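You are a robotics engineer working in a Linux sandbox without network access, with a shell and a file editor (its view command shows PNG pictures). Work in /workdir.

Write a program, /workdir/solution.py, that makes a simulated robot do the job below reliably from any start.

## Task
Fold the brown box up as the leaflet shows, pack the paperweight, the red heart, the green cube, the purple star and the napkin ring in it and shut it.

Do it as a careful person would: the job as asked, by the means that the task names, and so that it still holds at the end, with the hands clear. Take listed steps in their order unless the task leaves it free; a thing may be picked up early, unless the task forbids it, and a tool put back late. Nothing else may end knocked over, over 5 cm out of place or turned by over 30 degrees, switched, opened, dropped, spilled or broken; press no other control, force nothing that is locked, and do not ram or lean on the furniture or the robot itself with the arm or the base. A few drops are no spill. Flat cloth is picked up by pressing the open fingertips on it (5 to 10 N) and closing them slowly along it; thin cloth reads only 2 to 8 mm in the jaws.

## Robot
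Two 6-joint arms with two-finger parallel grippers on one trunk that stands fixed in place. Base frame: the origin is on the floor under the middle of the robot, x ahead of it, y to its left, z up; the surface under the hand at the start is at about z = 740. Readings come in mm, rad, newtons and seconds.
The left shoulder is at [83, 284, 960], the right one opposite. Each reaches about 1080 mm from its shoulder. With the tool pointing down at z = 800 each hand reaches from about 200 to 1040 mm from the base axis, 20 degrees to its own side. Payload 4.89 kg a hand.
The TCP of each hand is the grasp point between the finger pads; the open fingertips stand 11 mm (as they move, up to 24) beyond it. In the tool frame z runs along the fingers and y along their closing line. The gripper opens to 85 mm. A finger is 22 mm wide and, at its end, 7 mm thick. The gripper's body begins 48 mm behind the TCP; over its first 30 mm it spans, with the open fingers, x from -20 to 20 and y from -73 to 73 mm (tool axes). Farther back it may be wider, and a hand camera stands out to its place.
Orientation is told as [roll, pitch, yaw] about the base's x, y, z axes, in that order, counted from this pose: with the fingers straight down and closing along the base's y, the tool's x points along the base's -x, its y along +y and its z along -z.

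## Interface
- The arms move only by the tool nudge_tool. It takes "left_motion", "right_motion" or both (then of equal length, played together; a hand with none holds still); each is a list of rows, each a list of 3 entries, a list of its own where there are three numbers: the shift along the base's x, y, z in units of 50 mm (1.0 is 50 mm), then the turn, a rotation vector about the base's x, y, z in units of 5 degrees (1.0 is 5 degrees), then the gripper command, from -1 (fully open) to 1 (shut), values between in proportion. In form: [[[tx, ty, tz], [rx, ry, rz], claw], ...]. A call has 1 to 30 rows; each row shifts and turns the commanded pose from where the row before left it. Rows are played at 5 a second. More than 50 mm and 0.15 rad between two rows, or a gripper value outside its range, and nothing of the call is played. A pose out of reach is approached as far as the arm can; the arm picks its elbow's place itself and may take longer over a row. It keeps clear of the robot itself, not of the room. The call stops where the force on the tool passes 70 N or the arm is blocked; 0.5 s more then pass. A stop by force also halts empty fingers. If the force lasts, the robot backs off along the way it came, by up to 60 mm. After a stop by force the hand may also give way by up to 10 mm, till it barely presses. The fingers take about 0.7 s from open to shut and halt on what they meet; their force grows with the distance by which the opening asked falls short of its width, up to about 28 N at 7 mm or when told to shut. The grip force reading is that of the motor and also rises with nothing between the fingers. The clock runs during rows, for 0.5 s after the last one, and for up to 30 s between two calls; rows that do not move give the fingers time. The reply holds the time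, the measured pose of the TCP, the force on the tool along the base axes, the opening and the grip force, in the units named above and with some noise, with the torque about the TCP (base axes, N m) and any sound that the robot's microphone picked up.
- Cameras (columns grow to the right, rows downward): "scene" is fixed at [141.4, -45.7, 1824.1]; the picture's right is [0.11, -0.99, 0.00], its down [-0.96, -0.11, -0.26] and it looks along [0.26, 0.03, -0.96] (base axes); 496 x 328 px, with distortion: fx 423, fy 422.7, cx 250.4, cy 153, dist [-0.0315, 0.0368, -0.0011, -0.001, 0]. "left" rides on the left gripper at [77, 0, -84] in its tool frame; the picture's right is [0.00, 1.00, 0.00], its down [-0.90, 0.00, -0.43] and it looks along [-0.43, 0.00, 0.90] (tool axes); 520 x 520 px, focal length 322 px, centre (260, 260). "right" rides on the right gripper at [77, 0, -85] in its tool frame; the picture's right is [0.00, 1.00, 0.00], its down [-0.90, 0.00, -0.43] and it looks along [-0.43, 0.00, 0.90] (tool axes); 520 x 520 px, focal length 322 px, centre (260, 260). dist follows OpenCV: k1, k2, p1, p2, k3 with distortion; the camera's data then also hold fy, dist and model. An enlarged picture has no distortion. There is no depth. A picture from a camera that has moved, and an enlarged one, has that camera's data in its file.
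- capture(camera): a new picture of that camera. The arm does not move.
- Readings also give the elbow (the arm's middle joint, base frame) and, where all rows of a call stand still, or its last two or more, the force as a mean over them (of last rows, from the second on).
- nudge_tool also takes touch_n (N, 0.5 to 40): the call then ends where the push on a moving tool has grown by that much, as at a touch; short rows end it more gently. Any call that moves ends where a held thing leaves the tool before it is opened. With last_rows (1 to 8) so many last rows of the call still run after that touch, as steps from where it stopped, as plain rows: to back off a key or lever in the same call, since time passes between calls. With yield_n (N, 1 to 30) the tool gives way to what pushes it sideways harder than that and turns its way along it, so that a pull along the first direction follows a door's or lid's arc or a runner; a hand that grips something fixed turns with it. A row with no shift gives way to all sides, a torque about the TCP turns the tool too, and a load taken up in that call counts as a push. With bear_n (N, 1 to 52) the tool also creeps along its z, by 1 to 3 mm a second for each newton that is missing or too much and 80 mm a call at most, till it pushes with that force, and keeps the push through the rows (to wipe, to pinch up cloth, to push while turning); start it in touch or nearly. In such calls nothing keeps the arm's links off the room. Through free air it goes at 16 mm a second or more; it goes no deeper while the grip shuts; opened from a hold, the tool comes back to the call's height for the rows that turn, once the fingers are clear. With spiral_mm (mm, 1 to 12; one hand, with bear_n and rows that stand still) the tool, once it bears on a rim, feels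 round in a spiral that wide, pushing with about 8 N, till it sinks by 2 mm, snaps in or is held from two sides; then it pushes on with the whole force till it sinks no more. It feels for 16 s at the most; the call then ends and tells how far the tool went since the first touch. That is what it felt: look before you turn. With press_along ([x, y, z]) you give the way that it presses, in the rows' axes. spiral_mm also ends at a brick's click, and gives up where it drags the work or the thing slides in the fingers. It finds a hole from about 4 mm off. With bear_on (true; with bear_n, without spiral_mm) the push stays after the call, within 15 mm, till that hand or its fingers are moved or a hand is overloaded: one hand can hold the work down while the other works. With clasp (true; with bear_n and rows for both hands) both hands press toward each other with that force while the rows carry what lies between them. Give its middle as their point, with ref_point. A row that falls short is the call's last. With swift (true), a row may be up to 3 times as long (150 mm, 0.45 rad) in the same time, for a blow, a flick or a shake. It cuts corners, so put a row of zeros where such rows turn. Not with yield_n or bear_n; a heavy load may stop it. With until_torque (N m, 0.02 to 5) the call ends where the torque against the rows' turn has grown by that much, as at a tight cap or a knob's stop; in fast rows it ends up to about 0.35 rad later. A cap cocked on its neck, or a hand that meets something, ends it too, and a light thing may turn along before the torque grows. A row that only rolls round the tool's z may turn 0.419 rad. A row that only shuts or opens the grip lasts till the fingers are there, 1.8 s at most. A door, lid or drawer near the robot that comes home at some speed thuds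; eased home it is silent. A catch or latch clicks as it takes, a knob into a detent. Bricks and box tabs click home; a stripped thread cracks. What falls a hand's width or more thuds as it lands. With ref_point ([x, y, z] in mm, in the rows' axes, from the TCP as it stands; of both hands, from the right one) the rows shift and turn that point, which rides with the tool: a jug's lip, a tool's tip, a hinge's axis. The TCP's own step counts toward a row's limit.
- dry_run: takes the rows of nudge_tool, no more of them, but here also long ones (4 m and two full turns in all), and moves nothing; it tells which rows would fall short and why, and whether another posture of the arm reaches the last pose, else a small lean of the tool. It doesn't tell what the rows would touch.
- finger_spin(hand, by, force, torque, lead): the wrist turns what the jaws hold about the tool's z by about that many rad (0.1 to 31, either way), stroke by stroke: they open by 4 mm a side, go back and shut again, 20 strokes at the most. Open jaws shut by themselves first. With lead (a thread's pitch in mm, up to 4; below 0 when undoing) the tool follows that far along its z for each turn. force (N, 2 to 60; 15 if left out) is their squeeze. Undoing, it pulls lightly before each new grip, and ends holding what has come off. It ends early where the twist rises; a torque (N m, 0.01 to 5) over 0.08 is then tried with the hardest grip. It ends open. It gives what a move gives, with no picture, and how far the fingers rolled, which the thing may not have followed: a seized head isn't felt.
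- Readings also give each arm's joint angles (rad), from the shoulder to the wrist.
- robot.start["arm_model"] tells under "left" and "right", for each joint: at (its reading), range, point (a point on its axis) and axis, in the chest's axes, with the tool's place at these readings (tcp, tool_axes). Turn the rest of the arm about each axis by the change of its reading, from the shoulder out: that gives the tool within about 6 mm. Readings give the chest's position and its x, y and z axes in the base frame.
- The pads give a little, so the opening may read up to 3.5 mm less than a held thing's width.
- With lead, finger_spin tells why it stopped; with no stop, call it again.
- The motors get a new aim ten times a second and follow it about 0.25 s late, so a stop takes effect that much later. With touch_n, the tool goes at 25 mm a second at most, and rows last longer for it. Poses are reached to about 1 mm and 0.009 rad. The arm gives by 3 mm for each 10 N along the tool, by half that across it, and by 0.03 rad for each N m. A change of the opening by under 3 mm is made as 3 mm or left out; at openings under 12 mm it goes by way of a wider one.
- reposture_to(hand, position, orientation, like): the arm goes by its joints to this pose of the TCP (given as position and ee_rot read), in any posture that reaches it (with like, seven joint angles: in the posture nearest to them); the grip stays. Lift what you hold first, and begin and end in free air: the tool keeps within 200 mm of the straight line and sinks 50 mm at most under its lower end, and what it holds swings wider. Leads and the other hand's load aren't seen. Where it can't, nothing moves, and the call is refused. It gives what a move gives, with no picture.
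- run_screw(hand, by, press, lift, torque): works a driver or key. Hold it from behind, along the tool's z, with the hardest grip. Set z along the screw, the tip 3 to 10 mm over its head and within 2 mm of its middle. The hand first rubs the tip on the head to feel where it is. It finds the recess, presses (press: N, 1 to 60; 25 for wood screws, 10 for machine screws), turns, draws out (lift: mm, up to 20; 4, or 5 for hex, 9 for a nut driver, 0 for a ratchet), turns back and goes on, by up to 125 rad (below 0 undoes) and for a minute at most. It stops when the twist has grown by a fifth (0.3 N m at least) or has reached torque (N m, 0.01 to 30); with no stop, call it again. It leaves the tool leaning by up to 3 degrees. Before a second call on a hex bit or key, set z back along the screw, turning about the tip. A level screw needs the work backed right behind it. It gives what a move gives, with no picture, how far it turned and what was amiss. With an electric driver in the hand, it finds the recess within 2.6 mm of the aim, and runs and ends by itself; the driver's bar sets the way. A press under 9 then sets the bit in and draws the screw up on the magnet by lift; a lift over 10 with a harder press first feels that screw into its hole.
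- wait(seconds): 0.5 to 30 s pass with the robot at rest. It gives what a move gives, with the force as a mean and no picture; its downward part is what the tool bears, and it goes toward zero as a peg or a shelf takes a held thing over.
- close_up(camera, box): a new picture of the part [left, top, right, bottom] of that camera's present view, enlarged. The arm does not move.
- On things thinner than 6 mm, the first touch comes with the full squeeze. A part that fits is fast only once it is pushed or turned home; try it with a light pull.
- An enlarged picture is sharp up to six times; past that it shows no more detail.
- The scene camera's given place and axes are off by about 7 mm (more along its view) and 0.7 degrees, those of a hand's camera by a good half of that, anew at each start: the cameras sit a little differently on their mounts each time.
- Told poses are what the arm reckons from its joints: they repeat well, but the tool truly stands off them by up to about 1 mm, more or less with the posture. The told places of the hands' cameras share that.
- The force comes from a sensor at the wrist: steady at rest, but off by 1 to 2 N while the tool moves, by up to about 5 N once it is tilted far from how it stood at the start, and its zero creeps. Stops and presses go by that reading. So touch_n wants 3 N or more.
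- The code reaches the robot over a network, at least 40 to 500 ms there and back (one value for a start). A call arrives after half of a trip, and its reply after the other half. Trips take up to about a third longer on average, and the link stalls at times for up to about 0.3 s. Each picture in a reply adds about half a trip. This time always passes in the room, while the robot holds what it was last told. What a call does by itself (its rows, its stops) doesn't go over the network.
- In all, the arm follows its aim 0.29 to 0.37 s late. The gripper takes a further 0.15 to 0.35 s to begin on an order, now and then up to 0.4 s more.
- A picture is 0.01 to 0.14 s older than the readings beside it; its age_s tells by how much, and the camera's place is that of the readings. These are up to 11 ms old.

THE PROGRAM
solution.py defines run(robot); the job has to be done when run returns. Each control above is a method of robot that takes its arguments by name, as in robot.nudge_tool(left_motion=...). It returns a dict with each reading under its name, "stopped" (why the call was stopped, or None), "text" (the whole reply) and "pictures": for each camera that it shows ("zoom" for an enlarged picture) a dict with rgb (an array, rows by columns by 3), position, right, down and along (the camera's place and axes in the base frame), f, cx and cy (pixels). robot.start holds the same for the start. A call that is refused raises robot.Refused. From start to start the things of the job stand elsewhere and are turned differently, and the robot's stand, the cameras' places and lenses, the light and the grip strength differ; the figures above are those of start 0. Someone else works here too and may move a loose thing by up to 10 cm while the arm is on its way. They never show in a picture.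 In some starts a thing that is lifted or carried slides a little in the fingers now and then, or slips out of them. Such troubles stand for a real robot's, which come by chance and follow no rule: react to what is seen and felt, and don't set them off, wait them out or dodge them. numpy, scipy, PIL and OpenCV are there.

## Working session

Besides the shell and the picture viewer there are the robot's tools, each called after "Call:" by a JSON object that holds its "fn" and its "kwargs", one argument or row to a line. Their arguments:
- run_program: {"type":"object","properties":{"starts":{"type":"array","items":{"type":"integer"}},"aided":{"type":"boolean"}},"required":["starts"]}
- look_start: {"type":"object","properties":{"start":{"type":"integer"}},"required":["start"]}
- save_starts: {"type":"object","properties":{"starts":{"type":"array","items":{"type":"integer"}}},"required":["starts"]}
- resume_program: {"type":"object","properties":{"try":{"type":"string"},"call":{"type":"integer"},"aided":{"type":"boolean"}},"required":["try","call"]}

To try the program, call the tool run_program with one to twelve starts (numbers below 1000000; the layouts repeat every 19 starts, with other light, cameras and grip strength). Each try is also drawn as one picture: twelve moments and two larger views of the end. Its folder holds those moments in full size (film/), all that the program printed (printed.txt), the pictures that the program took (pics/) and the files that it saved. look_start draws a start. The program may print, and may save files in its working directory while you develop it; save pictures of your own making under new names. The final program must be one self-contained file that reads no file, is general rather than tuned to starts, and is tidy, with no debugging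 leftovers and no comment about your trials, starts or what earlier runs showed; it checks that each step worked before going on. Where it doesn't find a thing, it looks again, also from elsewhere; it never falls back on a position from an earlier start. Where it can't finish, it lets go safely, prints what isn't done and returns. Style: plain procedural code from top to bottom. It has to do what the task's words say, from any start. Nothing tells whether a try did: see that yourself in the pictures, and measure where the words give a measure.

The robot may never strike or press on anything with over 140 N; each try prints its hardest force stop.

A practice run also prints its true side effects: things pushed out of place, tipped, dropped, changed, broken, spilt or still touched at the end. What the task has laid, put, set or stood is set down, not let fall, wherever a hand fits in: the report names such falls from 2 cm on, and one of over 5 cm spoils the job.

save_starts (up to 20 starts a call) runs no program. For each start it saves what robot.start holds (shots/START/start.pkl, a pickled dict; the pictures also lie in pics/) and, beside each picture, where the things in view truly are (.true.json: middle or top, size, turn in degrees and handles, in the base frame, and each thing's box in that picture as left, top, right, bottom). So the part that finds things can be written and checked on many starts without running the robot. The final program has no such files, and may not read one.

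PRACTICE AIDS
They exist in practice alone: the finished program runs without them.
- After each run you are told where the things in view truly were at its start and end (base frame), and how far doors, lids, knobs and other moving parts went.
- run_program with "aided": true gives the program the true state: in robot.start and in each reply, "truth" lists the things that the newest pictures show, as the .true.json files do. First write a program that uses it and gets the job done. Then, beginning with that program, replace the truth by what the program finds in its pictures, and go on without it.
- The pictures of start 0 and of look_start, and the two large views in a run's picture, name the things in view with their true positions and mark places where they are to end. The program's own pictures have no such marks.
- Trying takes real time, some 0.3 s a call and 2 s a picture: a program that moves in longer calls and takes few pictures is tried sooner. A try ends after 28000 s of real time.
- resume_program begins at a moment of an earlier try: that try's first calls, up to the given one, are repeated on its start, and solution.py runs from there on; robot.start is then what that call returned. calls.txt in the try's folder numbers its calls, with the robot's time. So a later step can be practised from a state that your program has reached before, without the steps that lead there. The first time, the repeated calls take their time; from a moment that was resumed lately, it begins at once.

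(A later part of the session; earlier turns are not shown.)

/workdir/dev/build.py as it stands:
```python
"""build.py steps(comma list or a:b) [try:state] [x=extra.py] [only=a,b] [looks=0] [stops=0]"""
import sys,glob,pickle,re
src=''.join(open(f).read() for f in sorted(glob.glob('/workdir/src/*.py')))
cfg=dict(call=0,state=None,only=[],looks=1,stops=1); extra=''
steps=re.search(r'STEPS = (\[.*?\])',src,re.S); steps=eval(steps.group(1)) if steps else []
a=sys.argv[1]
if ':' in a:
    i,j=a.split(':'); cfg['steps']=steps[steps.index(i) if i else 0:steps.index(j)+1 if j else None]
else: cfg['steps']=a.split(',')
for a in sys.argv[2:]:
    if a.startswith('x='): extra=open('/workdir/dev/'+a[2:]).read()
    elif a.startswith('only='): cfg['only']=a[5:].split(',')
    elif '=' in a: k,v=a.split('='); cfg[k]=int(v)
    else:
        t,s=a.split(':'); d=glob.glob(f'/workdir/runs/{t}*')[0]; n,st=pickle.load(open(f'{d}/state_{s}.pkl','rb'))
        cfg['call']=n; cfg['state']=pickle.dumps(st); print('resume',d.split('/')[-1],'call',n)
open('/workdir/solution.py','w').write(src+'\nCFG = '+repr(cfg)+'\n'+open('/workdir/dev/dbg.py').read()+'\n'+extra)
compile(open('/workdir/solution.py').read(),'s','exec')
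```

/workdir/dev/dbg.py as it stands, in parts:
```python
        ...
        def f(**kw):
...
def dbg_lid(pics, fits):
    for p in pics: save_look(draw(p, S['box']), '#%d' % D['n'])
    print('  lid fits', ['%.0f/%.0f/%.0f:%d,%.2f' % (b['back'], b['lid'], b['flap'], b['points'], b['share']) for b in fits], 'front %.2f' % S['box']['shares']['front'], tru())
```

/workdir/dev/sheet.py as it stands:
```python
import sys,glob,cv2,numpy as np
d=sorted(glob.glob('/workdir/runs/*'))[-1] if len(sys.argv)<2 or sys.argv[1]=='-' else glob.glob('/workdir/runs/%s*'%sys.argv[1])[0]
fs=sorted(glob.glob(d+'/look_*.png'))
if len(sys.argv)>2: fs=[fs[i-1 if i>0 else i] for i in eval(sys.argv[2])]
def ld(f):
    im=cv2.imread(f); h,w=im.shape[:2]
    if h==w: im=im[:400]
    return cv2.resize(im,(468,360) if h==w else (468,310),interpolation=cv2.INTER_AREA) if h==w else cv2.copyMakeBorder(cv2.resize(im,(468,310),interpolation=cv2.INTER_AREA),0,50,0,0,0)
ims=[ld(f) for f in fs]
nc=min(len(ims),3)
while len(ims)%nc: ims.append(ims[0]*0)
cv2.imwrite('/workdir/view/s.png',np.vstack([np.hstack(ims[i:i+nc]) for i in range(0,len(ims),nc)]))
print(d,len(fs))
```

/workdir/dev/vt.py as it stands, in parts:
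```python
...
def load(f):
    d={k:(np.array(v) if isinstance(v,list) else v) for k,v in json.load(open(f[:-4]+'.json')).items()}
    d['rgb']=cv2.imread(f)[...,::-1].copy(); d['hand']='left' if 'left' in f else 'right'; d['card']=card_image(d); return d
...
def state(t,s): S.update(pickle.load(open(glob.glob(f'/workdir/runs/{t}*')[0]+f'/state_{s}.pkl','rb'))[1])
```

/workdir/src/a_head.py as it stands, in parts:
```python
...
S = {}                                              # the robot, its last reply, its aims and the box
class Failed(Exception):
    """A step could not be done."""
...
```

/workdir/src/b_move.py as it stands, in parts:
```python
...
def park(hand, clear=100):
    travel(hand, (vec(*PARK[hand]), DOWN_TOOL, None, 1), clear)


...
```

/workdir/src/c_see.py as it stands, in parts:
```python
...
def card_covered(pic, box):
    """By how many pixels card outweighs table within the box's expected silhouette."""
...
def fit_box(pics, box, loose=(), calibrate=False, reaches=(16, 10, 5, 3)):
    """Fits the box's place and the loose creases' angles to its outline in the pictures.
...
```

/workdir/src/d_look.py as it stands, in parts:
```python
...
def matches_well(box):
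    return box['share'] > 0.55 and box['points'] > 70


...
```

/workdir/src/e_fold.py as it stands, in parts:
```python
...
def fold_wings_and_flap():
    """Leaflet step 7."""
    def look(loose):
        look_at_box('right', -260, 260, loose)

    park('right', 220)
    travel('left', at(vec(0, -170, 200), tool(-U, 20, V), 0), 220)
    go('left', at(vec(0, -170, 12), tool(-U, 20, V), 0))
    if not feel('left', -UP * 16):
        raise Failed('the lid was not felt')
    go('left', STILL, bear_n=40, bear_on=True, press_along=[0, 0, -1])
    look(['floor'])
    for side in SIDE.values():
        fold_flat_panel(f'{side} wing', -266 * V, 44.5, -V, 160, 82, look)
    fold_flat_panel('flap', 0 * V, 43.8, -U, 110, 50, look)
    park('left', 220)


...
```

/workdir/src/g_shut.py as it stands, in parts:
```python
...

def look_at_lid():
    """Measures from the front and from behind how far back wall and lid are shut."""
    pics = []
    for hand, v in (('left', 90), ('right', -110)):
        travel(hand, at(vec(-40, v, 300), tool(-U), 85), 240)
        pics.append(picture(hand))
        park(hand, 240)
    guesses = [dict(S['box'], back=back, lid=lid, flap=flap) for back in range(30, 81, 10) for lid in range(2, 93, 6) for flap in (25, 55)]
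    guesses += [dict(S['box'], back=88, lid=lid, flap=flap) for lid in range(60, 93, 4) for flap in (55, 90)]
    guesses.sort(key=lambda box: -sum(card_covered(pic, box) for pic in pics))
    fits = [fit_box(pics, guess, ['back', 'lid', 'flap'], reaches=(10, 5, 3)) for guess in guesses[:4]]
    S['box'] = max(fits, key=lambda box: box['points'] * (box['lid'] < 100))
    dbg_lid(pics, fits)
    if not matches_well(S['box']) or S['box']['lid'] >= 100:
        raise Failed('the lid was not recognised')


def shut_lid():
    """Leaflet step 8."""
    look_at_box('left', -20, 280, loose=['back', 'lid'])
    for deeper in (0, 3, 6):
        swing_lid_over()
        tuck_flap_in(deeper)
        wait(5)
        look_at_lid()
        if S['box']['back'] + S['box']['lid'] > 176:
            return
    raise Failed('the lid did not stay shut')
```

Call:
{"fn": "run_program", "kwargs": {
  "starts": [0,4,7,12],
  "aided": true
}}

```text
start 0: the program ran to its end; ended at 570 s after 226 calls; force stops 0; side effects: none; picture: runs/045_start0/film.png
truly, at the start (base frame, mm): brown box middle [476.0, -155.0, 741.0], turned -176.0 degrees; paperweight middle [362.0, 334.0, 757.0], turned -172.0 degrees; brown box inside top [476.0, -157.0, 743.0], turned -176.0 degrees; red heart middle [443.0, 301.0, 757.0], turned -161.0 degrees; green cube middle [375.0, 246.0, 762.0], turned -150.0 degrees; purple star middle [458.0, 212.0, 757.0], turned -139.0 degrees; napkin ring middle [387.0, 159.0, 759.0], turned -128.0 degrees; box leaflet middle [794.0, -71.0, 873.0], turned -85.0 degrees; brown box left side middle [589.0, -148.0, 741.0], turned to 0.0 degrees (shut 90.0, open 0.0); brown box left front ear middle [581.0, -31.0, 741.0], turned to -0.0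 degrees (shut 90.0, open 0.0); brown box left back ear middle [596.0, -265.0, 741.0], turned to 0.0 degrees (shut 90.0, open 0.0); brown box front wall middle [468.0, -37.0, 741.0], turned to -0.0 degrees (shut 90.0, open 0.0); teal t-shirt middle [707.0, 568.0, 786.0], its own corners (two of the hem, then the upper outer ends) [[712.0, 596.0, 786.0], [614.0, 558.0, 741.0], [690.0, 594.0, 741.0], [780.0, 449.0, 741.0]], the middle of its top edge [695.0, 539.0, 747.0], 12% lying open; brown box wall top middle [466.0, -8.0, 741.0], turned to -0.0 degrees (shut 90.0, open 0.0); brown box inner wall middle [464.0, 22.0, 741.0], turned to -0.0 degrees (shut 90.0, open 0.0); brown box back wall middle [483.0, -273.0, 741.0], turned to -0.0 degrees (shut 90.0, open 0.0)
truly, at the end (base frame, mm): brown box middle [449.0, -277.0, 793.0], turned -179.0 degrees; paperweight middle [362.0, 334.0, 757.0], turned -172.0 degrees; brown box inside top [449.0, -279.0, 793.0], turned -179.0 degrees; red heart middle [443.0, 301.0, 757.0], turned -161.0 degrees; purple star middle [458.0, 212.0, 757.0], turned -139.0 degrees; brown box wall top middle [449.0, -234.0, 887.0], turned to 85.9 degrees (shut 90.0, open 0.0); brown box right back ear middle [393.0, -365.0, 766.0], turned to 91.5 degrees (shut 90.0, open 0.0); brown box left back ear middle [508.0, -364.0, 766.0], turned to 91.2 degrees (shut 90.0, open 0.0); brown box right side middle [362.0, -293.0, 815.0], turned to 89.0 degrees (shut 90.0, open 0.0); brown box left side middle [536.0, -291.0, 815.0], turned to 89.0 degrees (shut 90.0, open 0.0); brown box back wall middle [451.0, -379.0, 742.0], turned to 34.9 degrees (shut 90.0, open 0.0); brown box inner wall middle [448.0, -222.0, 864.0], turned to 93.3 degrees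 (shut 90.0, open 0.0); brown box right lid wing middle [370.0, -497.0, 763.0], turned to 89.4 degrees (shut 90.0, open 0.0); brown box front wall middle [448.0, -216.0, 867.0], turned to 89.5 degrees (shut 90.0, open 0.0); brown box left lid wing middle [534.0, -495.0, 763.0], turned to 91.1 degrees (shut 90.0, open 0.0); brown box lid middle [452.0, -492.0, 742.0], turned to -0.8 degrees (shut 90.0, open 0.0)
truly, parts that move: brown box left side turns from 90 (shut) to 0 (open) degrees: 0 at the start, 0 to 145.8 on the way, 89 at the end; brown box left front ear turns from 90 (shut) to 0 (open) degrees: -0 at the start, -26.3 to 156.8 on the way, 89.6 at the end; brown box left back ear turns from 90 (shut) to 0 (open) degrees: 0 at the start, -26.3 to 158.1 on the way, 91.2 at the end; brown box front wall turns from 90 (shut) to 0 (open) degrees: -0 at the start, -0 to 92.7 on the way, 89.5 at the end; brown box wall top turns from 90 (shut) to 0 (open) degrees: -0 at the start, -0 to 89.9 on the way, 85.9 at the end; brown box inner wall turns from 90 (shut) to 0 (open) degrees: -0 at the start, -0 to 122.9 on the way, 93.3 at the end; brown box back wall turns from 90 (shut) to 0 (open) degrees: -0 at the start, -0.1 to 90.5 on the way, 34.9 at the end; brown box lid flap turns from 90 (shut) to 0 (open) degrees: 0 at the start, 0 to 102.8 on the way, 58.8 at the end
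== survey #0
== fold_sides #17 x=475 y=-155 yaw=4
== fold_ears #73 x=446 y=-262 yaw=0 far side=84 near side=84
== raise_front_wall #105
== roll_inner_wall #122 front=50
== lock_inner_wall #136
== fold_back_wall #159
== fold_wings_and_f #171 floor=35
line 148, in move < line 155, in go < line 218, in rise < line 224, in travel < line 230, in park < line 731, in fold_wings_and_flap < line 1134, in run <run_path>.Failed: a hand could not reach its aim
#224 {'left': ('(-3.5 -165.9 194.4)', '(0.7 -1.0 0.0)'), 'right': ('(-0.1 -260.9 259.8)', '(-0.7 -0.1 -0.4)')}

start 4: the program ran to its end; ended at 838 s after 350 calls; force stops 0; side effects: none; picture: runs/045_start4/film.png
truly, at the start (base frame, mm): brown box middle [436.0, -138.0, 741.0], turned 173.0 degrees; paperweight middle [501.0, 179.0, 757.0], turned -144.0 degrees; brown box inside top [436.0, -140.0, 743.0], turned 173.0 degrees; red heart middle [587.0, 189.0, 757.0], turned -133.0 degrees; green cube middle [553.0, 108.0, 762.0], turned -122.0 degrees; purple star middle [643.0, 117.0, 757.0], turned -111.0 degrees; napkin ring middle [605.0, 38.0, 759.0], turned -100.0 degrees; teal t-shirt middle [657.0, 418.0, 786.0], its own corners (two of the hem, then the upper outer ends) [[662.0, 446.0, 786.0], [564.0, 408.0, 741.0], [640.0, 444.0, 741.0], [730.0, 299.0, 741.0]], the middle of its top edge [645.0, 389.0, 747.0], 12% lying open; small carrying board middle [584.0, 131.0, 744.0], turned -144.0 degrees; box leaflet middle [757.0, -275.0, 873.0], turned -84.0 degrees; brown box left side middle [548.0, -151.0, 741.0], turned to 0.0 degrees (shut 90.0, open 0.0); brown box left front ear middle [562.0, -35.0, 741.0], turned to -0.0 degrees (shut 90.0, open 0.0); brown box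 left back ear middle [534.0, -268.0, 741.0], turned to 0.0 degrees (shut 90.0, open 0.0); brown box front wall middle [450.0, -21.0, 741.0], turned to -0.0 degrees (shut 90.0, open 0.0); brown box back wall middle [422.0, -256.0, 741.0], turned to -0.0 degrees (shut 90.0, open 0.0); brown box wall top middle [453.0, 9.0, 741.0], turned to -0.0 degrees (shut 90.0, open 0.0)
truly, at the end (base frame, mm): brown box middle [453.0, -256.0, 741.0], turned -177.0 degrees; small carrying board middle [584.0, 131.0, 744.0], turned -144.0 degrees; brown box back wall middle [458.0, -349.0, 768.0], turned to 87.8 degrees (shut 90.0, open 0.0); teal t-shirt middle [657.0, 418.0, 786.0], its own corners (two of the hem, then the upper outer ends) [[662.0, 446.0, 786.0], [564.0, 408.0, 741.0], [640.0, 444.0, 741.0], [730.0, 299.0, 741.0]], the middle of its top edge [645.0, 389.0, 747.0], 12% lying open
truly, parts that move: brown box left side turns from 90 (shut) to 0 (open) degrees: 0 at the start, 0 to 145.7 on the way, 89.4 at the end; brown box left front ear turns from 90 (shut) to 0 (open) degrees: -0 at the start, -26.2 to 157.1 on the way, 89.6 at the end; brown box left back ear turns from 90 (shut) to 0 (open) degrees: 0 at the start, -26.2 to 158.5 on the way, 90.7 at the end; brown box front wall turns from 90 (shut) to 0 (open) degrees: -0 at the start, -0 to 93.1 on the way, 89.5 at the end; brown box back wall turns from 90 (shut) to 0 (open) degrees: -0 at the start, -0.3 to 90.5 on the way, 87.8 at the end; brown box wall top turns from 90 (shut) to 0 (open) degrees: -0 at the start, -0 to 89.7 on the way, 83.8 at the end; brown box lid flap turns from 90 (shut) to 0 (open) degrees: 0 at the start, 0 to 106.4 on the way, 87 at the end; brown box lid turns from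 90 (shut) to 0 (open) degrees: 0 at the start, -1.3 to 92.8 on the way, 92.8 at the end
== survey #0
== fold_sides #17 x=435 y=-138 yaw=-7
== fold_ears #73 x=449 y=-259 yaw=2 far side=85 near side=84
== raise_front_wall #105
== roll_inner_wall #122 front=48
== lock_inner_wall #137
== fold_back_wall #160
== fold_wings_and_f #172 floor=35
== set_tray_down #227 far wing=90 near wing=90 flap=60
== pack_things #238 back=30
== shut_lid #326
  lid fits ['86/134/90:348,0.87', '86/90/90:370,0.80', '87/89/76:377,0.79', '88/88/57:335,0.77'] front 0.97 true 453 -256 3 t0 
== end #350 t=838

start 7: the program ran to its end; ended at 964 s after 394 calls; force stops 0; side effects: none; picture: runs/045_start7/film.png
truly, at the start (base frame, mm): brown box middle [477.0, 54.0, 741.0], turned 178.0 degrees; paperweight middle [692.0, 328.0, 757.0], turned 70.0 degrees; brown box inside top [477.0, 53.0, 743.0], turned 178.0 degrees; red heart middle [626.0, 271.0, 757.0], turned 81.0 degrees; green cube middle [609.0, 358.0, 762.0], turned 92.0 degrees; purple star middle [539.0, 301.0, 757.0], turned 103.0 degrees; napkin ring middle [527.0, 388.0, 759.0], turned 114.0 degrees; brown box left back ear middle [586.0, -68.0, 741.0], turned to 0.0 degrees (shut 90.0, open 0.0); box leaflet middle [780.0, -109.0, 873.0], turned -92.0 degrees; brown box back wall middle [473.0, -64.0, 741.0], turned to -0.0 degrees (shut 90.0, open 0.0); brown box left side middle [591.0, 50.0, 741.0], turned to 0.0 degrees (shut 90.0, open 0.0); brown box left lid wing middle [571.0, -184.0, 741.0], turned to 0.0 degrees (shut 90.0, open 0.0); brown box lid middle [468.0, -177.0, 741.0], turned to 0.0 degrees (shut 90.0, open 0.0); brown box right back ear middle [360.0, -58.0, 741.0],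 turned to 0.0 degrees (shut 90.0, open 0.0); brown box left front ear middle [595.0, 167.0, 741.0], turned to -0.0 degrees (shut 90.0, open 0.0); brown box right side middle [364.0, 59.0, 741.0], turned to 0.0 degrees (shut 90.0, open 0.0)
truly, at the end (base frame, mm): brown box middle [451.0, -253.0, 741.0], turned -178.0 degrees; small carrying board middle [597.0, 324.0, 744.0], turned 70.0 degrees; brown box back wall middle [454.0, -346.0, 768.0], turned to 87.7 degrees (shut 90.0, open 0.0); brown box right back ear middle [396.0, -343.0, 768.0], turned to 90.2 degrees (shut 90.0, open 0.0)
truly, parts that move: brown box left back ear turns from 90 (shut) to 0 (open) degrees: 0 at the start, -27.9 to 158.2 on the way, 89.7 at the end; brown box back wall turns from 90 (shut) to 0 (open) degrees: -0 at the start, -0.5 to 90.5 on the way, 87.7 at the end; brown box left side turns from 90 (shut) to 0 (open) degrees: 0 at the start, 0 to 146.8 on the way, 89.5 at the end; brown box left lid wing turns from 90 (shut) to 0 (open) degrees: 0 at the start, 0 to 157 on the way, 91.6 at the end; brown box lid turns from 90 (shut) to 0 (open) degrees: 0 at the start, -1.2 to 93.3 on the way, 93.3 at the end; brown box right back ear turns from 90 (shut) to 0 (open) degrees: 0 at the start, -24.7 to 159.6 on the way, 90.2 at the end; brown box left front ear turns from 90 (shut) to 0 (open) degrees: -0 at the start, -27.9 to 158.3 on the way, 89.6 at the end; brown box right side turns from 90 (shut) to 0 (open) degrees: 0 at the start, 0 to 145.2 on the way, 89.5 at the end
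== survey #0
== fold_sides #17 x=476 y=54 yaw=-2
== fold_ears #74 x=444 y=-261 yaw=1 far side=85 near side=84
== raise_front_wall #106
== roll_inner_wall #123 front=49
== lock_inner_wall #137
== fold_back_wall #160
== fold_wings_and_f #172 floor=35
== set_tray_down #227 far wing=91 near wing=88 flap=60
== pack_things #238 back=31
== shut_lid #326
  lid fits ['86/152/90:193,0.72', '86/85/133:277,0.68', '87/85/78:288,0.68', '87/85/78:292,0.69'] front 0.98 true 450 -258 1 t0 
  lid fits ['86/117/90:218,0.75', '86/85/133:295,0.69', '86/85/133:297,0.70', '86/91/74:234,0.68'] front 1.00 true 451 -256 2 t0 
  lid fits ['86/88/90:229,0.68', '86/85/132:294,0.71', '86/85/132:294,0.71', '86/93/72:229,0.73'] front 0.97 true 451 -253 2 t0 
line 1016, in shut_lid < line 1134, in run <run_path>.Failed: the lid did not stay shut
#392 {'left': ('(-12.0 452.5 348.9)', '(-0.8 -0.9 -0.3)'), 'right': ('(-41.6 -346.9 349.1)', '(0.1 1.3 -0.5)')}

start 12: the program ran to its end; ended at 538 s after 224 calls; force stops 0; side effects: none; picture: runs/045_start12/film.png
truly, at the start (base frame, mm): brown box middle [326.0, -185.0, 741.0], turned 177.0 degrees; paperweight middle [403.0, 153.0, 757.0], turned -124.0 degrees; brown box inside top [326.0, -187.0, 743.0], turned 177.0 degrees; red heart middle [481.0, 192.0, 757.0], turned -113.0 degrees; green cube middle [476.0, 104.0, 762.0], turned -102.0 degrees; purple star middle [558.0, 142.0, 757.0], turned -91.0 degrees; napkin ring middle [549.0, 55.0, 759.0], turned -80.0 degrees; teal t-shirt middle [657.0, 418.0, 786.0], its own corners (two of the hem, then the upper outer ends) [[662.0, 446.0, 786.0], [564.0, 408.0, 741.0], [640.0, 444.0, 741.0], [730.0, 299.0, 741.0]], the middle of its top edge [645.0, 389.0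, 747.0], 12% lying open; small carrying board middle [497.0, 135.0, 744.0], turned -124.0 degrees; brown box left side middle [439.0, -191.0, 741.0], turned to -0.0 degrees (shut 90.0, open 0.0); brown box left front ear middle [445.0, -73.0, 741.0], turned to -0.0 degrees (shut 90.0, open 0.0); box leaflet middle [827.0, -176.0, 873.0], turned -92.0 degrees; brown box left back ear middle [434.0, -308.0, 741.0], turned to 0.0 degrees (shut 90.0, open 0.0); brown box front wall middle [332.0, -67.0, 741.0], turned to -0.0 degrees (shut 90.0, open 0.0); brown box wall top middle [334.0, -37.0, 741.0], turned to -0.0 degrees (shut 90.0, open 0.0); brown box inner wall middle [335.0, -8.0, 741.0], turned to -0.0 degrees (shut 90.0, open 0.0)
truly, at the end (base frame, mm): brown box middle [454.0, -277.0, 793.0], turned -177.0 degrees; paperweight middle [403.0, 153.0, 757.0], turned -124.0 degrees; brown box inside top [454.0, -279.0, 794.0], turned -177.0 degrees; red heart middle [481.0, 192.0, 757.0], turned -113.0 degrees; green cube middle [476.0, 104.0, 762.0], turned -102.0 degrees; purple star middle [558.0, 142.0, 757.0], turned -91.0 degrees; napkin ring middle [549.0, 55.0, 759.0], turned -80.0 degrees; brown box wall top middle [452.0, -235.0, 888.0], turned to 81.7 degrees (shut 90.0, open 0.0); brown box right back ear middle [400.0, -368.0, 766.0], turned to 90.8 degrees (shut 90.0, open 0.0); brown box left back ear middle [515.0, -361.0, 766.0], turned to 92.3 degrees (shut 90.0, open 0.0); brown box right side middle [367.0, -297.0, 815.0], turned to 88.8 degrees (shut 90.0, open 0.0); brown box left side middle [541.0, -288.0, 815.0], turned to 88.8 degrees (shut 90.0, open 0.0); brown box inner wall middle [451.0, -223.0, 864.0], turned to 97.4 degrees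 (shut 90.0, open 0.0); brown box back wall middle [459.0, -379.0, 742.0], turned to 35.1 degrees (shut 90.0, open 0.0); brown box right lid wing middle [382.0, -500.0, 763.0], turned to 90.5 degrees (shut 90.0, open 0.0); brown box front wall middle [451.0, -217.0, 867.0], turned to 89.5 degrees (shut 90.0, open 0.0)
truly, parts that move: brown box left side turns from 90 (shut) to 0 (open) degrees: -0 at the start, -0 to 145.5 on the way, 88.8 at the end; brown box left front ear turns from 90 (shut) to 0 (open) degrees: -0 at the start, -25.6 to 159.1 on the way, 89.6 at the end; brown box left back ear turns from 90 (shut) to 0 (open) degrees: 0 at the start, -25.5 to 160.3 on the way, 92.3 at the end; brown box front wall turns from 90 (shut) to 0 (open) degrees: -0 at the start, -0 to 92 on the way, 89.5 at the end; brown box wall top turns from 90 (shut) to 0 (open) degrees: -0 at the start, -0 to 85.6 on the way, 81.7 at the end; brown box inner wall turns from 90 (shut) to 0 (open) degrees: -0 at the start, -0 to 123.6 on the way, 97.4 at the end; brown box lid flap turns from 90 (shut) to 0 (open) degrees: 0 at the start, 0 to 104.3 on the way, 59.7 at the end; brown box left lid wing turns from 90 (shut) to 0 (open) degrees: 0 at the start, 0 to 155.4 on the way, 91 at the end
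== survey #0
== fold_sides #17 x=325 y=-185 yaw=-3
  look 1 r 325.7 -185.4 -2.6 q 0.68/141 | true 326 -185 -3 t0 
  look 2 r 325.7 -185.2 -2.6 q 0.66/118 | true 326 -186 -3 t0 
  look 3 r 324.4 -185.9 -3.2 far side=85 q 0.62/111 | true 325 -186 -3 t0 
  look 4 r 324.6 -185.5 -3.2 far side=85 q 0.67/142 | true 325 -185 -3 t0 
== fold_ears #74 x=450 y=-260 yaw=2 far side=85 near side=84
== raise_front_wall #106
== roll_inner_wall #123 front=48
== lock_inner_wall #136
== fold_back_wall #155
== fold_wings_and_f #167 floor=35
line 148, in move < line 155, in go < line 218, in rise < line 224, in travel < line 230, in park < line 731, in fold_wings_and_flap < line 1134, in run <run_path>.Failed: a hand could not reach its aim
#222 {'left': ('(-1.2 -168.4 194.8)', '(-0.4 -1.4 -1.4)'), 'right': ('(0.6 -262.1 259.3)', '(0.1 -0.5 0.1)')}
```

```bash
cd /workdir; python3 dev/sheet.py 045_start7 "[-7,-6]"; cp view/s.png view/s1.png; python3 dev/sheet.py 045_start4 "[-2,-1]"; python3 -c "
import cv2,numpy as np
cv2.imwrite('/workdir/view/s.png',np.vstack([cv2.imread('/workdir/view/s1.png'),cv2.imread('/workdir/view/s.png')]))"
```

```text
/workdir/runs/045_start7 2
/workdir/runs/045_start4 2
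```

View /workdir/view/s.png

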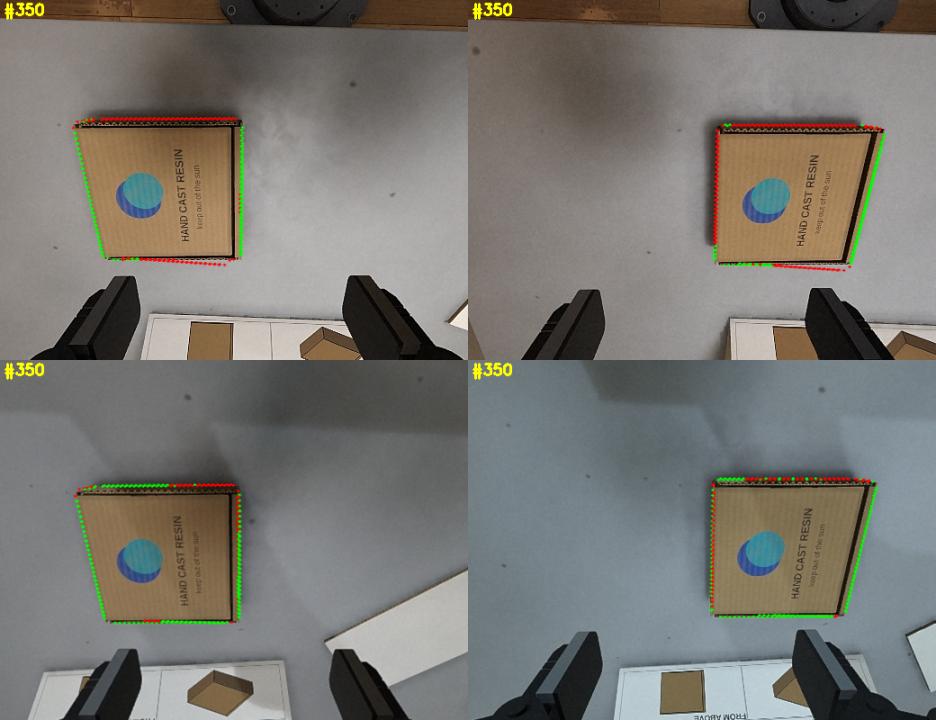

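```bash
cd /workdir; python3 - <<'E'
p='src/g_shut.py'; s=open(p).read()
old=s[s.index("    guesses = [dict"):s.index("def shut_lid")]
new='''    S['box'] = fit_lid(pics, S['box'])
    dbg_lid(pics, [S['box']])
    if not matches_well(S['box']):
        raise Failed('the lid was not recognised')


'''
s=s.replace(old,new)
s=s.replace('''def look_at_lid():''','''def fit_lid(pics, box):
    """The angles of back wall, lid and flap with which the box best covers the card in the pictures."""
    states = [(back, lid, flap) for back in range(30, 81, 10) for lid in range(2, 93, 6) for flap in (25, 55)]
    states += [(88, lid, flap) for lid in range(92, 58, -3) for flap in (90, 55)]
    for _ in range(2):
        guesses = [dict(box, back=back, lid=lid, flap=flap) for back, lid, flap in states]
        box = max(guesses, key=lambda guess: sum(card_covered(pic, guess) for pic in pics))
        box = fit_box(pics, box, ['back', 'lid', 'flap'] if box['back'] < 88 else [])
    return box


def look_at_lid():''')
open(p,'w').write(s)
p='src/e_fold.py'; s=open(p).read()
s=s.replace("""110, 50, look)
    park('left', 220)""","""110, 50, look)
    park('right', 220)
    park('left', 190)""")
open(p,'w').write(s)
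E
cat > /tmp/t3.py <<'E'
exec(open('/workdir/dev/vt.py').read())
def tst(t,st,n,back=0):
    state(t,st); d=glob.glob(f'/workdir/runs/{t}*')[0]
    fs=sorted(glob.glob(d+'/pics/*_left.png')+glob.glob(d+'/pics/*_right.png'))
    fs=[f for f in fs if int(f.split('/')[-1][:3]) in n] if isinstance(n,list) else fs[n:][:2]
    pics=[load(f) for f in fs]; t0=time.time(); b=fit_lid(pics,S['box']); print(t,[f[-13:] for f in fs],*['%s=%.1f'%(k,b[k]) for k in ('x','y','yaw','back','lid','flap','share')],'%.1fs'%(time.time()-t0))
tst('045_start7','shut_lid',-2); tst('045_start7','shut_lid',-4); tst('045_start7','shut_lid',-6); tst('045_start4','shut_lid',-2); tst('044','shut_lid',-2)
tst('042','shut_lid',[494,497]); tst('042','shut_lid',[516,519]); tst('041','shut_lid',[501,504]); tst('040','shut_lid',-1)
E
python3 /tmp/t3.py
```

```text
045_start7 ['/439_left.png', '442_right.png'] x=448.9 y=-252.1 yaw=2.0 back=88.0 lid=92.0 flap=90.0 share=0.7 1.0s
045_start7 ['/416_left.png', '419_right.png'] x=447.9 y=-254.9 yaw=2.0 back=88.0 lid=92.0 flap=90.0 share=0.7 1.0s
045_start7 ['/394_left.png', '397_right.png'] x=447.9 y=-257.5 yaw=1.8 back=88.0 lid=92.0 flap=90.0 share=0.8 1.0s
045_start4 ['/395_left.png', '399_right.png'] x=451.6 y=-255.4 yaw=3.0 back=88.0 lid=92.0 flap=90.0 share=0.8 0.9s
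044 ['/500_left.png', '503_right.png'] x=451.2 y=-258.9 yaw=2.8 back=88.0 lid=92.0 flap=90.0 share=0.9 0.9s
042 ['/494_left.png', '497_right.png'] x=451.9 y=-259.7 yaw=3.2 back=49.4 lid=36.8 flap=50.5 share=0.9 1.2s
042 ['/516_left.png', '519_right.png'] x=452.0 y=-256.6 yaw=3.2 back=51.7 lid=36.3 flap=50.6 share=0.9 1.1s
041 ['/501_left.png', '504_right.png'] x=453.2 y=-263.4 yaw=3.4 back=52.0 lid=55.6 flap=26.3 share=0.8 1.2s
040 ['513_right.png'] x=454.6 y=-261.5 yaw=2.4 back=88.0 lid=80.0 flap=90.0 share=0.6 0.6s
```

```bash
cd /workdir; python3 dev/build.py : looks=0 stops=0 only=zzz
```

```text
(no output)
```

Call:
{"fn": "run_program", "kwargs": {
  "starts": [9,15,18,10,6],
  "aided": true
}}

```text
start 9: the program ran to its end; ended at 889 s after 354 calls; force stops 0; side effects: none; picture: runs/046_start9/film.png
truly, at the start (base frame, mm): brown box middle [404.0, -183.0, 741.0], turned -173.0 degrees; paperweight middle [375.0, 76.0, 757.0], turned -77.0 degrees; brown box inside top [404.0, -185.0, 743.0], turned -173.0 degrees; red heart middle [400.0, 159.0, 757.0], turned -66.0 degrees; green cube middle [460.0, 95.0, 762.0], turned -55.0 degrees; purple star middle [488.0, 181.0, 757.0], turned -44.0 degrees; napkin ring middle [546.0, 115.0, 759.0], turned -33.0 degrees; brown box left side middle [516.0, -170.0, 741.0], turned to 0.0 degrees (shut 90.0, open 0.0); brown box left front ear middle [503.0, -54.0, 741.0], turned to -0.0 degrees (shut 90.0, open 0.0); small carrying board middle [452.0, 132.0, 744.0], turned -77.0 degrees; brown box left back ear middle [530.0, -287.0, 741.0], turned to 0.0 degrees (shut 90.0, open 0.0); brown box front wall middle [390.0, -66.0, 741.0], turned to -0.0 degrees (shut 90.0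, open 0.0); brown box wall top middle [387.0, -36.0, 741.0], turned to -0.0 degrees (shut 90.0, open 0.0); brown box inner wall middle [384.0, -7.0, 741.0], turned to -0.0 degrees (shut 90.0, open 0.0); brown box back wall middle [418.0, -301.0, 741.0], turned to -0.0 degrees (shut 90.0, open 0.0); box leaflet middle [875.0, -83.0, 873.0], turned -101.0 degrees
truly, at the end (base frame, mm): brown box middle [452.0, -254.0, 741.0], turned -177.0 degrees; small carrying board middle [452.0, 132.0, 744.0], turned -77.0 degrees; brown box right back ear middle [400.0, -345.0, 768.0], turned to 91.9 degrees (shut 90.0, open 0.0); brown box back wall middle [457.0, -347.0, 768.0], turned to 88.0 degrees (shut 90.0, open 0.0)
truly, parts that move: brown box left side turns from 90 (shut) to 0 (open) degrees: 0 at the start, 0 to 144.3 on the way, 89.5 at the end; brown box left front ear turns from 90 (shut) to 0 (open) degrees: -0 at the start, -22.3 to 158.4 on the way, 89.6 at the end; brown box left back ear turns from 90 (shut) to 0 (open) degrees: 0 at the start, -22.3 to 157.7 on the way, 91.3 at the end; brown box front wall turns from 90 (shut) to 0 (open) degrees: -0 at the start, -0.1 to 93 on the way, 89.5 at the end; brown box wall top turns from 90 (shut) to 0 (open) degrees: -0 at the start, -0 to 88.2 on the way, 83.1 at the end; brown box inner wall turns from 90 (shut) to 0 (open) degrees: -0 at the start, -0 to 123.1 on the way, 96.1 at the end; brown box back wall turns from 90 (shut) to 0 (open) degrees: -0 at the start, -0.1 to 90.5 on the way, 88 at the end; brown box lid flap turns from 90 (shut) to 0 (open) degrees: 0 at the start, 0 to 107 on the way, 86.7 at the end
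== survey #0
== fold_sides #17 x=403 y=-183 yaw=7
== fold_ears #77 x=450 y=-261 yaw=3 far side=85 near side=84
== raise_front_wall #108
  look 12 l 450.1 -260.6 2.9 front=49 q 0.66/106 | true 451 -262 3 t0 
== roll_inner_wall #125 front=49
== lock_inner_wall #139
== fold_back_wall #162
== fold_wings_and_f #174 floor=35
== set_tray_down #229 far wing=91 near wing=90 flap=61
== pack_things #240 back=31
== shut_lid #330
  lid fits ['88/92/90:293,0.78'] front 1.00 true 452 -254 3 t0 
== end #354 t=889

start 15: the program ran to its end; ended at 933 s after 355 calls; force stops 0; side effects: none; picture: runs/046_start15/film.png
truly, at the start (base frame, mm): brown box middle [428.0, -198.0, 741.0], turned 147.0 degrees; paperweight middle [599.0, 207.0, 757.0], turned 68.0 degrees; brown box inside top [427.0, -199.0, 743.0], turned 147.0 degrees; red heart middle [530.0, 153.0, 757.0], turned 79.0 degrees; green cube middle [518.0, 240.0, 762.0], turned 90.0 degrees; purple star middle [446.0, 187.0, 757.0], turned 101.0 degrees; napkin ring middle [437.0, 274.0, 759.0], turned 112.0 degrees; small carrying board middle [503.0, 205.0, 744.0], turned 68.0 degrees; brown box left side middle [523.0, -259.0, 741.0], turned to -0.0 degrees (shut 90.0, open 0.0); brown box left front ear middle [587.0, -161.0, 741.0], turned to -0.0 degrees (shut 90.0, open 0.0); box leaflet middle [798.0, -90.0, 873.0], turned -88.0 degrees; teal t-shirt middle [657.0, 518.0, 786.0], its own corners (two of the hem, then the upper outer ends) [[662.0, 546.0, 786.0], [564.0, 508.0, 741.0], [640.0, 544.0, 741.0], [730.0, 399.0, 741.0]], the middle of its top edge [645.0, 489.0, 747.0], 12% lying open; brown box left back ear middle [459.0, -358.0, 741.0], turned to 0.0 degrees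 (shut 90.0, open 0.0); brown box front wall middle [493.0, -99.0, 741.0], turned to -0.0 degrees (shut 90.0, open 0.0); brown box wall top middle [509.0, -73.0, 741.0], turned to -0.0 degrees (shut 90.0, open 0.0); brown box inner wall middle [525.0, -49.0, 741.0], turned to -0.0 degrees (shut 90.0, open 0.0)
truly, at the end (base frame, mm): brown box middle [456.0, -261.0, 741.0], turned -179.0 degrees; small carrying board middle [503.0, 205.0, 744.0], turned 68.0 degrees; brown box back wall middle [458.0, -354.0, 768.0], turned to 87.9 degrees (shut 90.0, open 0.0)
truly, parts that move: brown box left side turns from 90 (shut) to 0 (open) degrees: -0 at the start, -0 to 145.9 on the way, 89.4 at the end; brown box left front ear turns from 90 (shut) to 0 (open) degrees: -0 at the start, -26.6 to 160.6 on the way, 89.6 at the end; brown box left back ear turns from 90 (shut) to 0 (open) degrees: 0 at the start, -26.5 to 160.3 on the way, 92 at the end; brown box front wall turns from 90 (shut) to 0 (open) degrees: -0 at the start, -0.1 to 92.9 on the way, 89.5 at the end; brown box wall top turns from 90 (shut) to 0 (open) degrees: -0 at the start, -0 to 88.9 on the way, 83.2 at the end; brown box inner wall turns from 90 (shut) to 0 (open) degrees: -0 at the start, -0 to 123.5 on the way, 95.9 at the end; brown box left lid wing turns from 90 (shut) to 0 (open) degrees: 0 at the start, 0 to 156.1 on the way, 91.5 at the end; brown box lid flap turns from 90 (shut) to 0 (open) degrees: 0 at the start, 0 to 104.8 on the way, 87.1 at the end
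== survey #0
== fold_sides #17 x=429 y=-198 yaw=-33
== fold_ears #73 x=454 y=-260 yaw=2 far side=86 near side=84
== raise_front_wall #105
== roll_inner_wall #122 front=49
== lock_inner_wall #136
== fold_back_wall #159
== fold_wings_and_f #171 floor=35
== set_tray_down #227 far wing=90 near wing=149 flap=60
== pack_things #238 back=32
== shut_lid #331
  lid fits ['88/92/90:306,0.74'] front 0.98 true 456 -261 1 t0 
== end #355 t=932

start 18: the program ran to its end; ended at 604 s after 231 calls; force stops 0; side effects: none; picture: runs/046_start18/film.png
truly, at the start (base frame, mm): brown box middle [501.0, -143.0, 741.0], turned 146.0 degrees; paperweight middle [606.0, 132.0, 757.0], turned -17.0 degrees; brown box inside top [500.0, -144.0, 743.0], turned 146.0 degrees; red heart middle [546.0, 195.0, 757.0], turned -6.0 degrees; green cube middle [631.0, 216.0, 762.0], turned 5.0 degrees; purple star middle [570.0, 283.0, 757.0], turned 16.0 degrees; napkin ring middle [657.0, 300.0, 759.0], turned 27.0 degrees; teal t-shirt middle [707.0, 518.0, 786.0], its own corners (two of the hem, then the upper outer ends) [[712.0, 546.0, 786.0], [614.0, 508.0, 741.0], [690.0, 544.0, 741.0], [780.0, 399.0, 741.0]], the middle of its top edge [695.0, 489.0, 747.0], 12% lying open; brown box front wall middle [567.0, -45.0, 741.0], turned to -0.0 degrees (shut 90.0, open 0.0); brown box wall top middle [584.0, -20.0, 741.0], turned to -0.0 degrees (shut 90.0, open 0.0); brown box inner wall middle [601.0, 4.0, 741.0], turned to -0.0 degrees (shut 90.0, open 0.0); small carrying board middle [595.0, 227.0, 744.0], turned -17.0 degrees; brown box right front ear middle [473.0, 18.0, 741.0], turned to -0.0 degrees (shut 90.0, open 0.0); brown box left front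 ear middle [660.0, -109.0, 741.0], turned to -0.0 degrees (shut 90.0, open 0.0); brown box right side middle [407.0, -79.0, 741.0], turned to 0.0 degrees (shut 90.0, open 0.0); brown box left side middle [594.0, -206.0, 741.0], turned to 0.0 degrees (shut 90.0, open 0.0)
truly, at the end (base frame, mm): brown box middle [450.0, -277.0, 793.0], turned -179.0 degrees; brown box inside top [450.0, -280.0, 794.0], turned -179.0 degrees; brown box right back ear middle [394.0, -366.0, 766.0], turned to 91.5 degrees (shut 90.0, open 0.0); brown box left back ear middle [509.0, -364.0, 766.0], turned to 90.7 degrees (shut 90.0, open 0.0); brown box back wall middle [452.0, -379.0, 742.0], turned to 35.2 degrees (shut 90.0, open 0.0); brown box wall top middle [449.0, -235.0, 888.0], turned to 86.4 degrees (shut 90.0, open 0.0); brown box right side middle [363.0, -294.0, 815.0], turned to 89.0 degrees (shut 90.0, open 0.0); brown box left side middle [537.0, -291.0, 815.0], turned to 89.0 degrees (shut 90.0, open 0.0); brown box right lid wing middle [372.0, -497.0, 763.0], turned to 90.0 degrees (shut 90.0, open 0.0); brown box lid middle [454.0, -492.0, 742.0], turned to -0.7 degrees (shut 90.0, open 0.0); brown box left lid wing middle [535.0, -495.0, 763.0], turned to 91.8 degrees (shut 90.0, open 0.0); brown box inner wall middle [449.0, -223.0, 864.0], turned to 92.8 degrees (shut 90.0, open 0.0); brown box front wall middle [449.0, -217.0, 868.0], turned to 89.5 degrees (shut 90.0, open 0.0); brown box right front ear middle [392.0, -221.0, 866.0], turned to 89.6 degrees (shut 90.0, open 0.0); brown box lid flap middle [455.0, -590.0, 761.0], turned to 60.0 degrees (shut 90.0, open 0.0)
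truly, parts that move: brown box front wall turns from 90 (shut) to 0 (open) degrees: -0 at the start, -0.1 to 92.9 on the way, 89.5 at the end; brown box wall top turns from 90 (shut) to 0 (open) degrees: -0 at the start, -0 to 90.3 on the way, 86.4 at the end; brown box inner wall turns from 90 (shut) to 0 (open) degrees: -0 at the start, -0 to 122.4 on the way, 92.8 at the end; brown box right front ear turns from 90 (shut) to 0 (open) degrees: -0 at the start, -9.9 to 161 on the way, 89.6 at the end; brown box left front ear turns from 90 (shut) to 0 (open) degrees: -0 at the start, -27.9 to 157.8 on the way, 89.6 at the end; brown box right side turns from 90 (shut) to 0 (open) degrees: 0 at the start, 0 to 139.5 on the way, 89 at the end; brown box left side turns from 90 (shut) to 0 (open) degrees: 0 at the start, 0 to 146.6 on the way, 89 at the end; brown box left lid wing turns from 90 (shut) to 0 (open) degrees: 0 at the start, 0 to 156.4 on the way, 91.8 at the end
== survey #0
== fold_sides #17 x=499 y=-143 yaw=-34
  look 3 r 506.8 -146.5 -31.4 near side=81 q 0.63/127 | true 509 -146 -32 t0 
== fold_ears #78 x=444 y=-260 yaw=1 far side=85 near side=81
== raise_front_wall #109
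== roll_inner_wall #126 front=49
== lock_inner_wall #140
== fold_back_wall #163
== fold_wings_and_f #175 floor=35
  look 19 r 447.3 -263.4 1.4 q 0.68/81 | true 451 -280 1 t36 
line 148, in move < line 155, in go < line 218, in rise < line 224, in travel < line 230, in park < line 732, in fold_wings_and_flap < line 1142, in run <run_path>.Failed: a hand could not reach its aim
#229 {'left': ('(-0.9 -167.2 164.9)', '(0.0 0.2 0.5)'), 'right': ('(-34.6 -337.1 347.8)', '(0.2 -0.9 0.6)')}

start 10: the program ran to its end; ended at 630 s after 230 calls; force stops 0; side effects: none; picture: runs/046_start10/film.png
truly, at the start (base frame, mm): brown box middle [499.0, -239.0, 741.0], turned 155.0 degrees; paperweight middle [390.0, 86.0, 757.0], turned -8.0 degrees; brown box inside top [499.0, -241.0, 743.0], turned 155.0 degrees; red heart middle [321.0, 140.0, 757.0], turned 3.0 degrees; green cube middle [403.0, 174.0, 762.0], turned 14.0 degrees; purple star middle [333.0, 230.0, 757.0], turned 25.0 degrees; napkin ring middle [415.0, 261.0, 759.0], turned 36.0 degrees; box leaflet middle [797.0, -198.0, 873.0], turned -77.0 degrees; brown box left front ear middle [651.0, -179.0, 741.0], turned to -0.0 degrees (shut 90.0, open 0.0); brown box left side middle [602.0, -286.0, 741.0], turned to 0.0 degrees (shut 90.0, open 0.0); brown box front wall middle [549.0, -132.0, 741.0], turned to -0.0 degrees (shut 90.0, open 0.0); brown box wall top middle [561.0, -104.0, 741.0], turned to -0.0 degrees (shut 90.0, open 0.0); brown box inner wall middle [573.0, -78.0, 741.0], turned to -0.0 degrees (shut 90.0, open 0.0); small carrying board middle [365.0, 179.0, 744.0], turned -8.0 degrees; brown box right front ear middle [445.0, -85.0, 741.0], turned to -0.0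 degrees (shut 90.0, open 0.0); brown box left back ear middle [553.0, -393.0, 741.0], turned to 0.0 degrees (shut 90.0, open 0.0)
truly, at the end (base frame, mm): brown box middle [450.0, -279.0, 794.0], turned -180.0 degrees; brown box inside top [450.0, -282.0, 794.0], turned -180.0 degrees; napkin ring middle [415.0, 261.0, 759.0], turned 36.0 degrees; brown box right back ear middle [393.0, -367.0, 766.0], turned to 92.6 degrees (shut 90.0, open 0.0); brown box left back ear middle [508.0, -366.0, 766.0], turned to 91.1 degrees (shut 90.0, open 0.0); brown box wall top middle [450.0, -237.0, 888.0], turned to 85.4 degrees (shut 90.0, open 0.0); brown box right side middle [363.0, -295.0, 816.0], turned to 89.0 degrees (shut 90.0, open 0.0); brown box back wall middle [451.0, -381.0, 742.0], turned to 35.4 degrees (shut 90.0, open 0.0); brown box left side middle [537.0, -294.0, 816.0], turned to 89.0 degrees (shut 90.0, open 0.0); brown box right lid wing middle [370.0, -498.0, 763.0], turned to 90.1 degrees (shut 90.0, open 0.0); brown box lid middle [452.0, -494.0, 742.0], turned to -0.7 degrees (shut 90.0, open 0.0); brown box left lid wing middle [533.0, -497.0, 762.0], turned to 92.2 degrees (shut 90.0, open 0.0); brown box inner wall middle [450.0, -226.0, 865.0], turned to 93.8 degrees (shut 90.0, open 0.0); brown box front wall middle [450.0, -219.0, 868.0], turned to 89.5 degrees (shut 90.0, open 0.0); brown box right front ear middle [392.0, -223.0, 866.0], turned to 89.6 degrees (shut 90.0, open 0.0); brown box lid flap middle [453.0, -592.0, 761.0], turned to 60.1 degrees (shut 90.0, open 0.0)
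truly, parts that move: brown box left front ear turns from 90 (shut) to 0 (open) degrees: -0 at the start, -27.8 to 158.7 on the way, 89.6 at the end; brown box left side turns from 90 (shut) to 0 (open) degrees: 0 at the start, 0 to 146.3 on the way, 89 at the end; brown box front wall turns from 90 (shut) to 0 (open) degrees: -0 at the start, -0 to 91.9 on the way, 89.5 at the end; brown box wall top turns from 90 (shut) to 0 (open) degrees: -0 at the start, -0 to 90 on the way, 85.4 at the end; brown box inner wall turns from 90 (shut) to 0 (open) degrees: -0 at the start, -0 to 123.9 on the way, 93.8 at the end; brown box right front ear turns from 90 (shut) to 0 (open) degrees: -0 at the start, -13.8 to 160.7 on the way, 89.6 at the end; brown box left back ear turns from 90 (shut) to 0 (open) degrees: 0 at the start, -27.8 to 157.6 on the way, 91.1 at the end; brown box lid flap turns from 90 (shut) to 0 (open) degrees: 0 at the start, 0 to 104.8 on the way, 60.1 at the end
== survey #0
== fold_sides #17 x=499 y=-238 yaw=-24
== fold_ears #78 x=446 y=-261 yaw=0 far side=85 near side=83
== raise_front_wall #110
== roll_inner_wall #127 front=49
== lock_inner_wall #140
== fold_back_wall #163
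== fold_wings_and_f #175 floor=36
line 148, in move < line 155, in go < line 218, in rise < line 224, in travel < line 230, in park < line 732, in fold_wings_and_flap < line 1142, in run <run_path>.Failed: a hand could not reach its aim
#228 {'left': ('(-1.6 -165.7 164.8)', '(1.0 0.4 -1.4)'), 'right': ('(-31.4 -335.5 348.4)', '(-0.2 0.1 -0.1)')}

start 6: the program ran to its end; ended at 570 s after 226 calls; force stops 0; side effects: none; picture: runs/046_start6/film.png
truly, at the start (base frame, mm): brown box middle [458.0, -176.0, 741.0], turned 160.0 degrees; paperweight middle [431.0, 166.0, 757.0], turned 26.0 degrees; brown box inside top [457.0, -178.0, 743.0], turned 160.0 degrees; red heart middle [343.0, 171.0, 757.0], turned 37.0 degrees; green cube middle [392.0, 245.0, 762.0], turned 48.0 degrees; purple star middle [302.0, 252.0, 757.0], turned 59.0 degrees; napkin ring middle [353.0, 324.0, 759.0], turned 70.0 degrees; teal t-shirt middle [657.0, 518.0, 786.0], its own corners (two of the hem, then the upper outer ends) [[662.0, 546.0, 786.0], [564.0, 508.0, 741.0], [640.0, 544.0, 741.0], [730.0, 399.0, 741.0]], the middle of its top edge [645.0, 489.0, 747.0], 12% lying open; box leaflet middle [733.0, -212.0, 873.0], turned -99.0 degrees; brown box left side middle [564.0, -214.0, 741.0], turned to -0.0 degrees (shut 90.0, open 0.0); brown box left front ear middle [604.0, -104.0, 741.0], turned to -0.0 degrees (shut 90.0, open 0.0); brown box front wall middle [498.0, -65.0, 741.0], turned to -0.0 degrees (shut 90.0, open 0.0); brown box wall top middle [508.0, -37.0, 741.0], turned to -0.0 degrees (shut 90.0, open 0.0); brown box inner wall middle [518.0, -9.0, 741.0], turned to -0.0 degrees (shut 90.0, open 0.0); brown box left back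 ear middle [525.0, -325.0, 741.0], turned to 0.0 degrees (shut 90.0, open 0.0); brown box back wall middle [418.0, -287.0, 741.0], turned to -0.0 degrees (shut 90.0, open 0.0)
truly, at the end (base frame, mm): brown box middle [452.0, -282.0, 794.0], turned -179.0 degrees; brown box inside top [452.0, -284.0, 794.0], turned -179.0 degrees; green cube middle [392.0, 245.0, 762.0], turned 48.0 degrees; purple star middle [302.0, 252.0, 757.0], turned 59.0 degrees; napkin ring middle [353.0, 324.0, 759.0], turned 70.0 degrees; brown box right back ear middle [395.0, -370.0, 766.0], turned to 91.5 degrees (shut 90.0, open 0.0); brown box left back ear middle [510.0, -368.0, 766.0], turned to 91.0 degrees (shut 90.0, open 0.0); brown box back wall middle [453.0, -384.0, 742.0], turned to 35.3 degrees (shut 90.0, open 0.0); brown box right side middle [365.0, -298.0, 816.0], turned to 88.8 degrees (shut 90.0, open 0.0); brown box wall top middle [451.0, -240.0, 888.0], turned to 81.3 degrees (shut 90.0, open 0.0); brown box left side middle [539.0, -296.0, 816.0], turned to 88.8 degrees (shut 90.0, open 0.0); brown box right lid wing middle [372.0, -501.0, 763.0], turned to 90.1 degrees (shut 90.0, open 0.0); brown box lid middle [454.0, -497.0, 742.0], turned to -0.7 degrees (shut 90.0, open 0.0); brown box left lid wing middle [536.0, -499.0, 763.0], turned to 90.7 degrees (shut 90.0, open 0.0); brown box inner wall middle [451.0, -228.0, 865.0], turned to 97.8 degrees (shut 90.0, open 0.0); brown box front wall middle [451.0, -221.0, 868.0], turned to 89.5 degrees (shut 90.0, open 0.0)
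truly, parts that move: brown box left side turns from 90 (shut) to 0 (open) degrees: -0 at the start, -0 to 146.7 on the way, 88.8 at the end; brown box left front ear turns from 90 (shut) to 0 (open) degrees: -0 at the start, -27.9 to 157.8 on the way, 89.6 at the end; brown box front wall turns from 90 (shut) to 0 (open) degrees: -0 at the start, -0 to 92.6 on the way, 89.5 at the end; brown box wall top turns from 90 (shut) to 0 (open) degrees: -0 at the start, -0 to 85.4 on the way, 81.3 at the end; brown box inner wall turns from 90 (shut) to 0 (open) degrees: -0 at the start, -0 to 123.6 on the way, 97.8 at the end; brown box left back ear turns from 90 (shut) to 0 (open) degrees: 0 at the start, -27.9 to 157.9 on the way, 91 at the end; brown box back wall turns from 90 (shut) to 0 (open) degrees: -0 at the start, -0.4 to 90.5 on the way, 35.3 at the end; brown box lid flap turns from 90 (shut) to 0 (open) degrees: 0 at the start, 0 to 105.1 on the way, 60.3 at the end
== survey #0
== fold_sides #17 x=457 y=-176 yaw=-19
== fold_ears #76 x=446 y=-261 yaw=1 far side=85 near side=83
== raise_front_wall #108
== roll_inner_wall #125 front=48
== lock_inner_wall #139
== fold_back_wall #157
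== fold_wings_and_f #169 floor=35
line 148, in move < line 155, in go < line 218, in rise < line 224, in travel < line 230, in park < line 732, in fold_wings_and_flap < line 1142, in run <run_path>.Failed: a hand could not reach its aim
#224 {'left': ('(-1.5 -166.5 164.7)', '(-1.8 -0.4 0.0)'), 'right': ('(-34.4 -332.9 348.4)', '(-0.7 -0.6 0.1)')}
```

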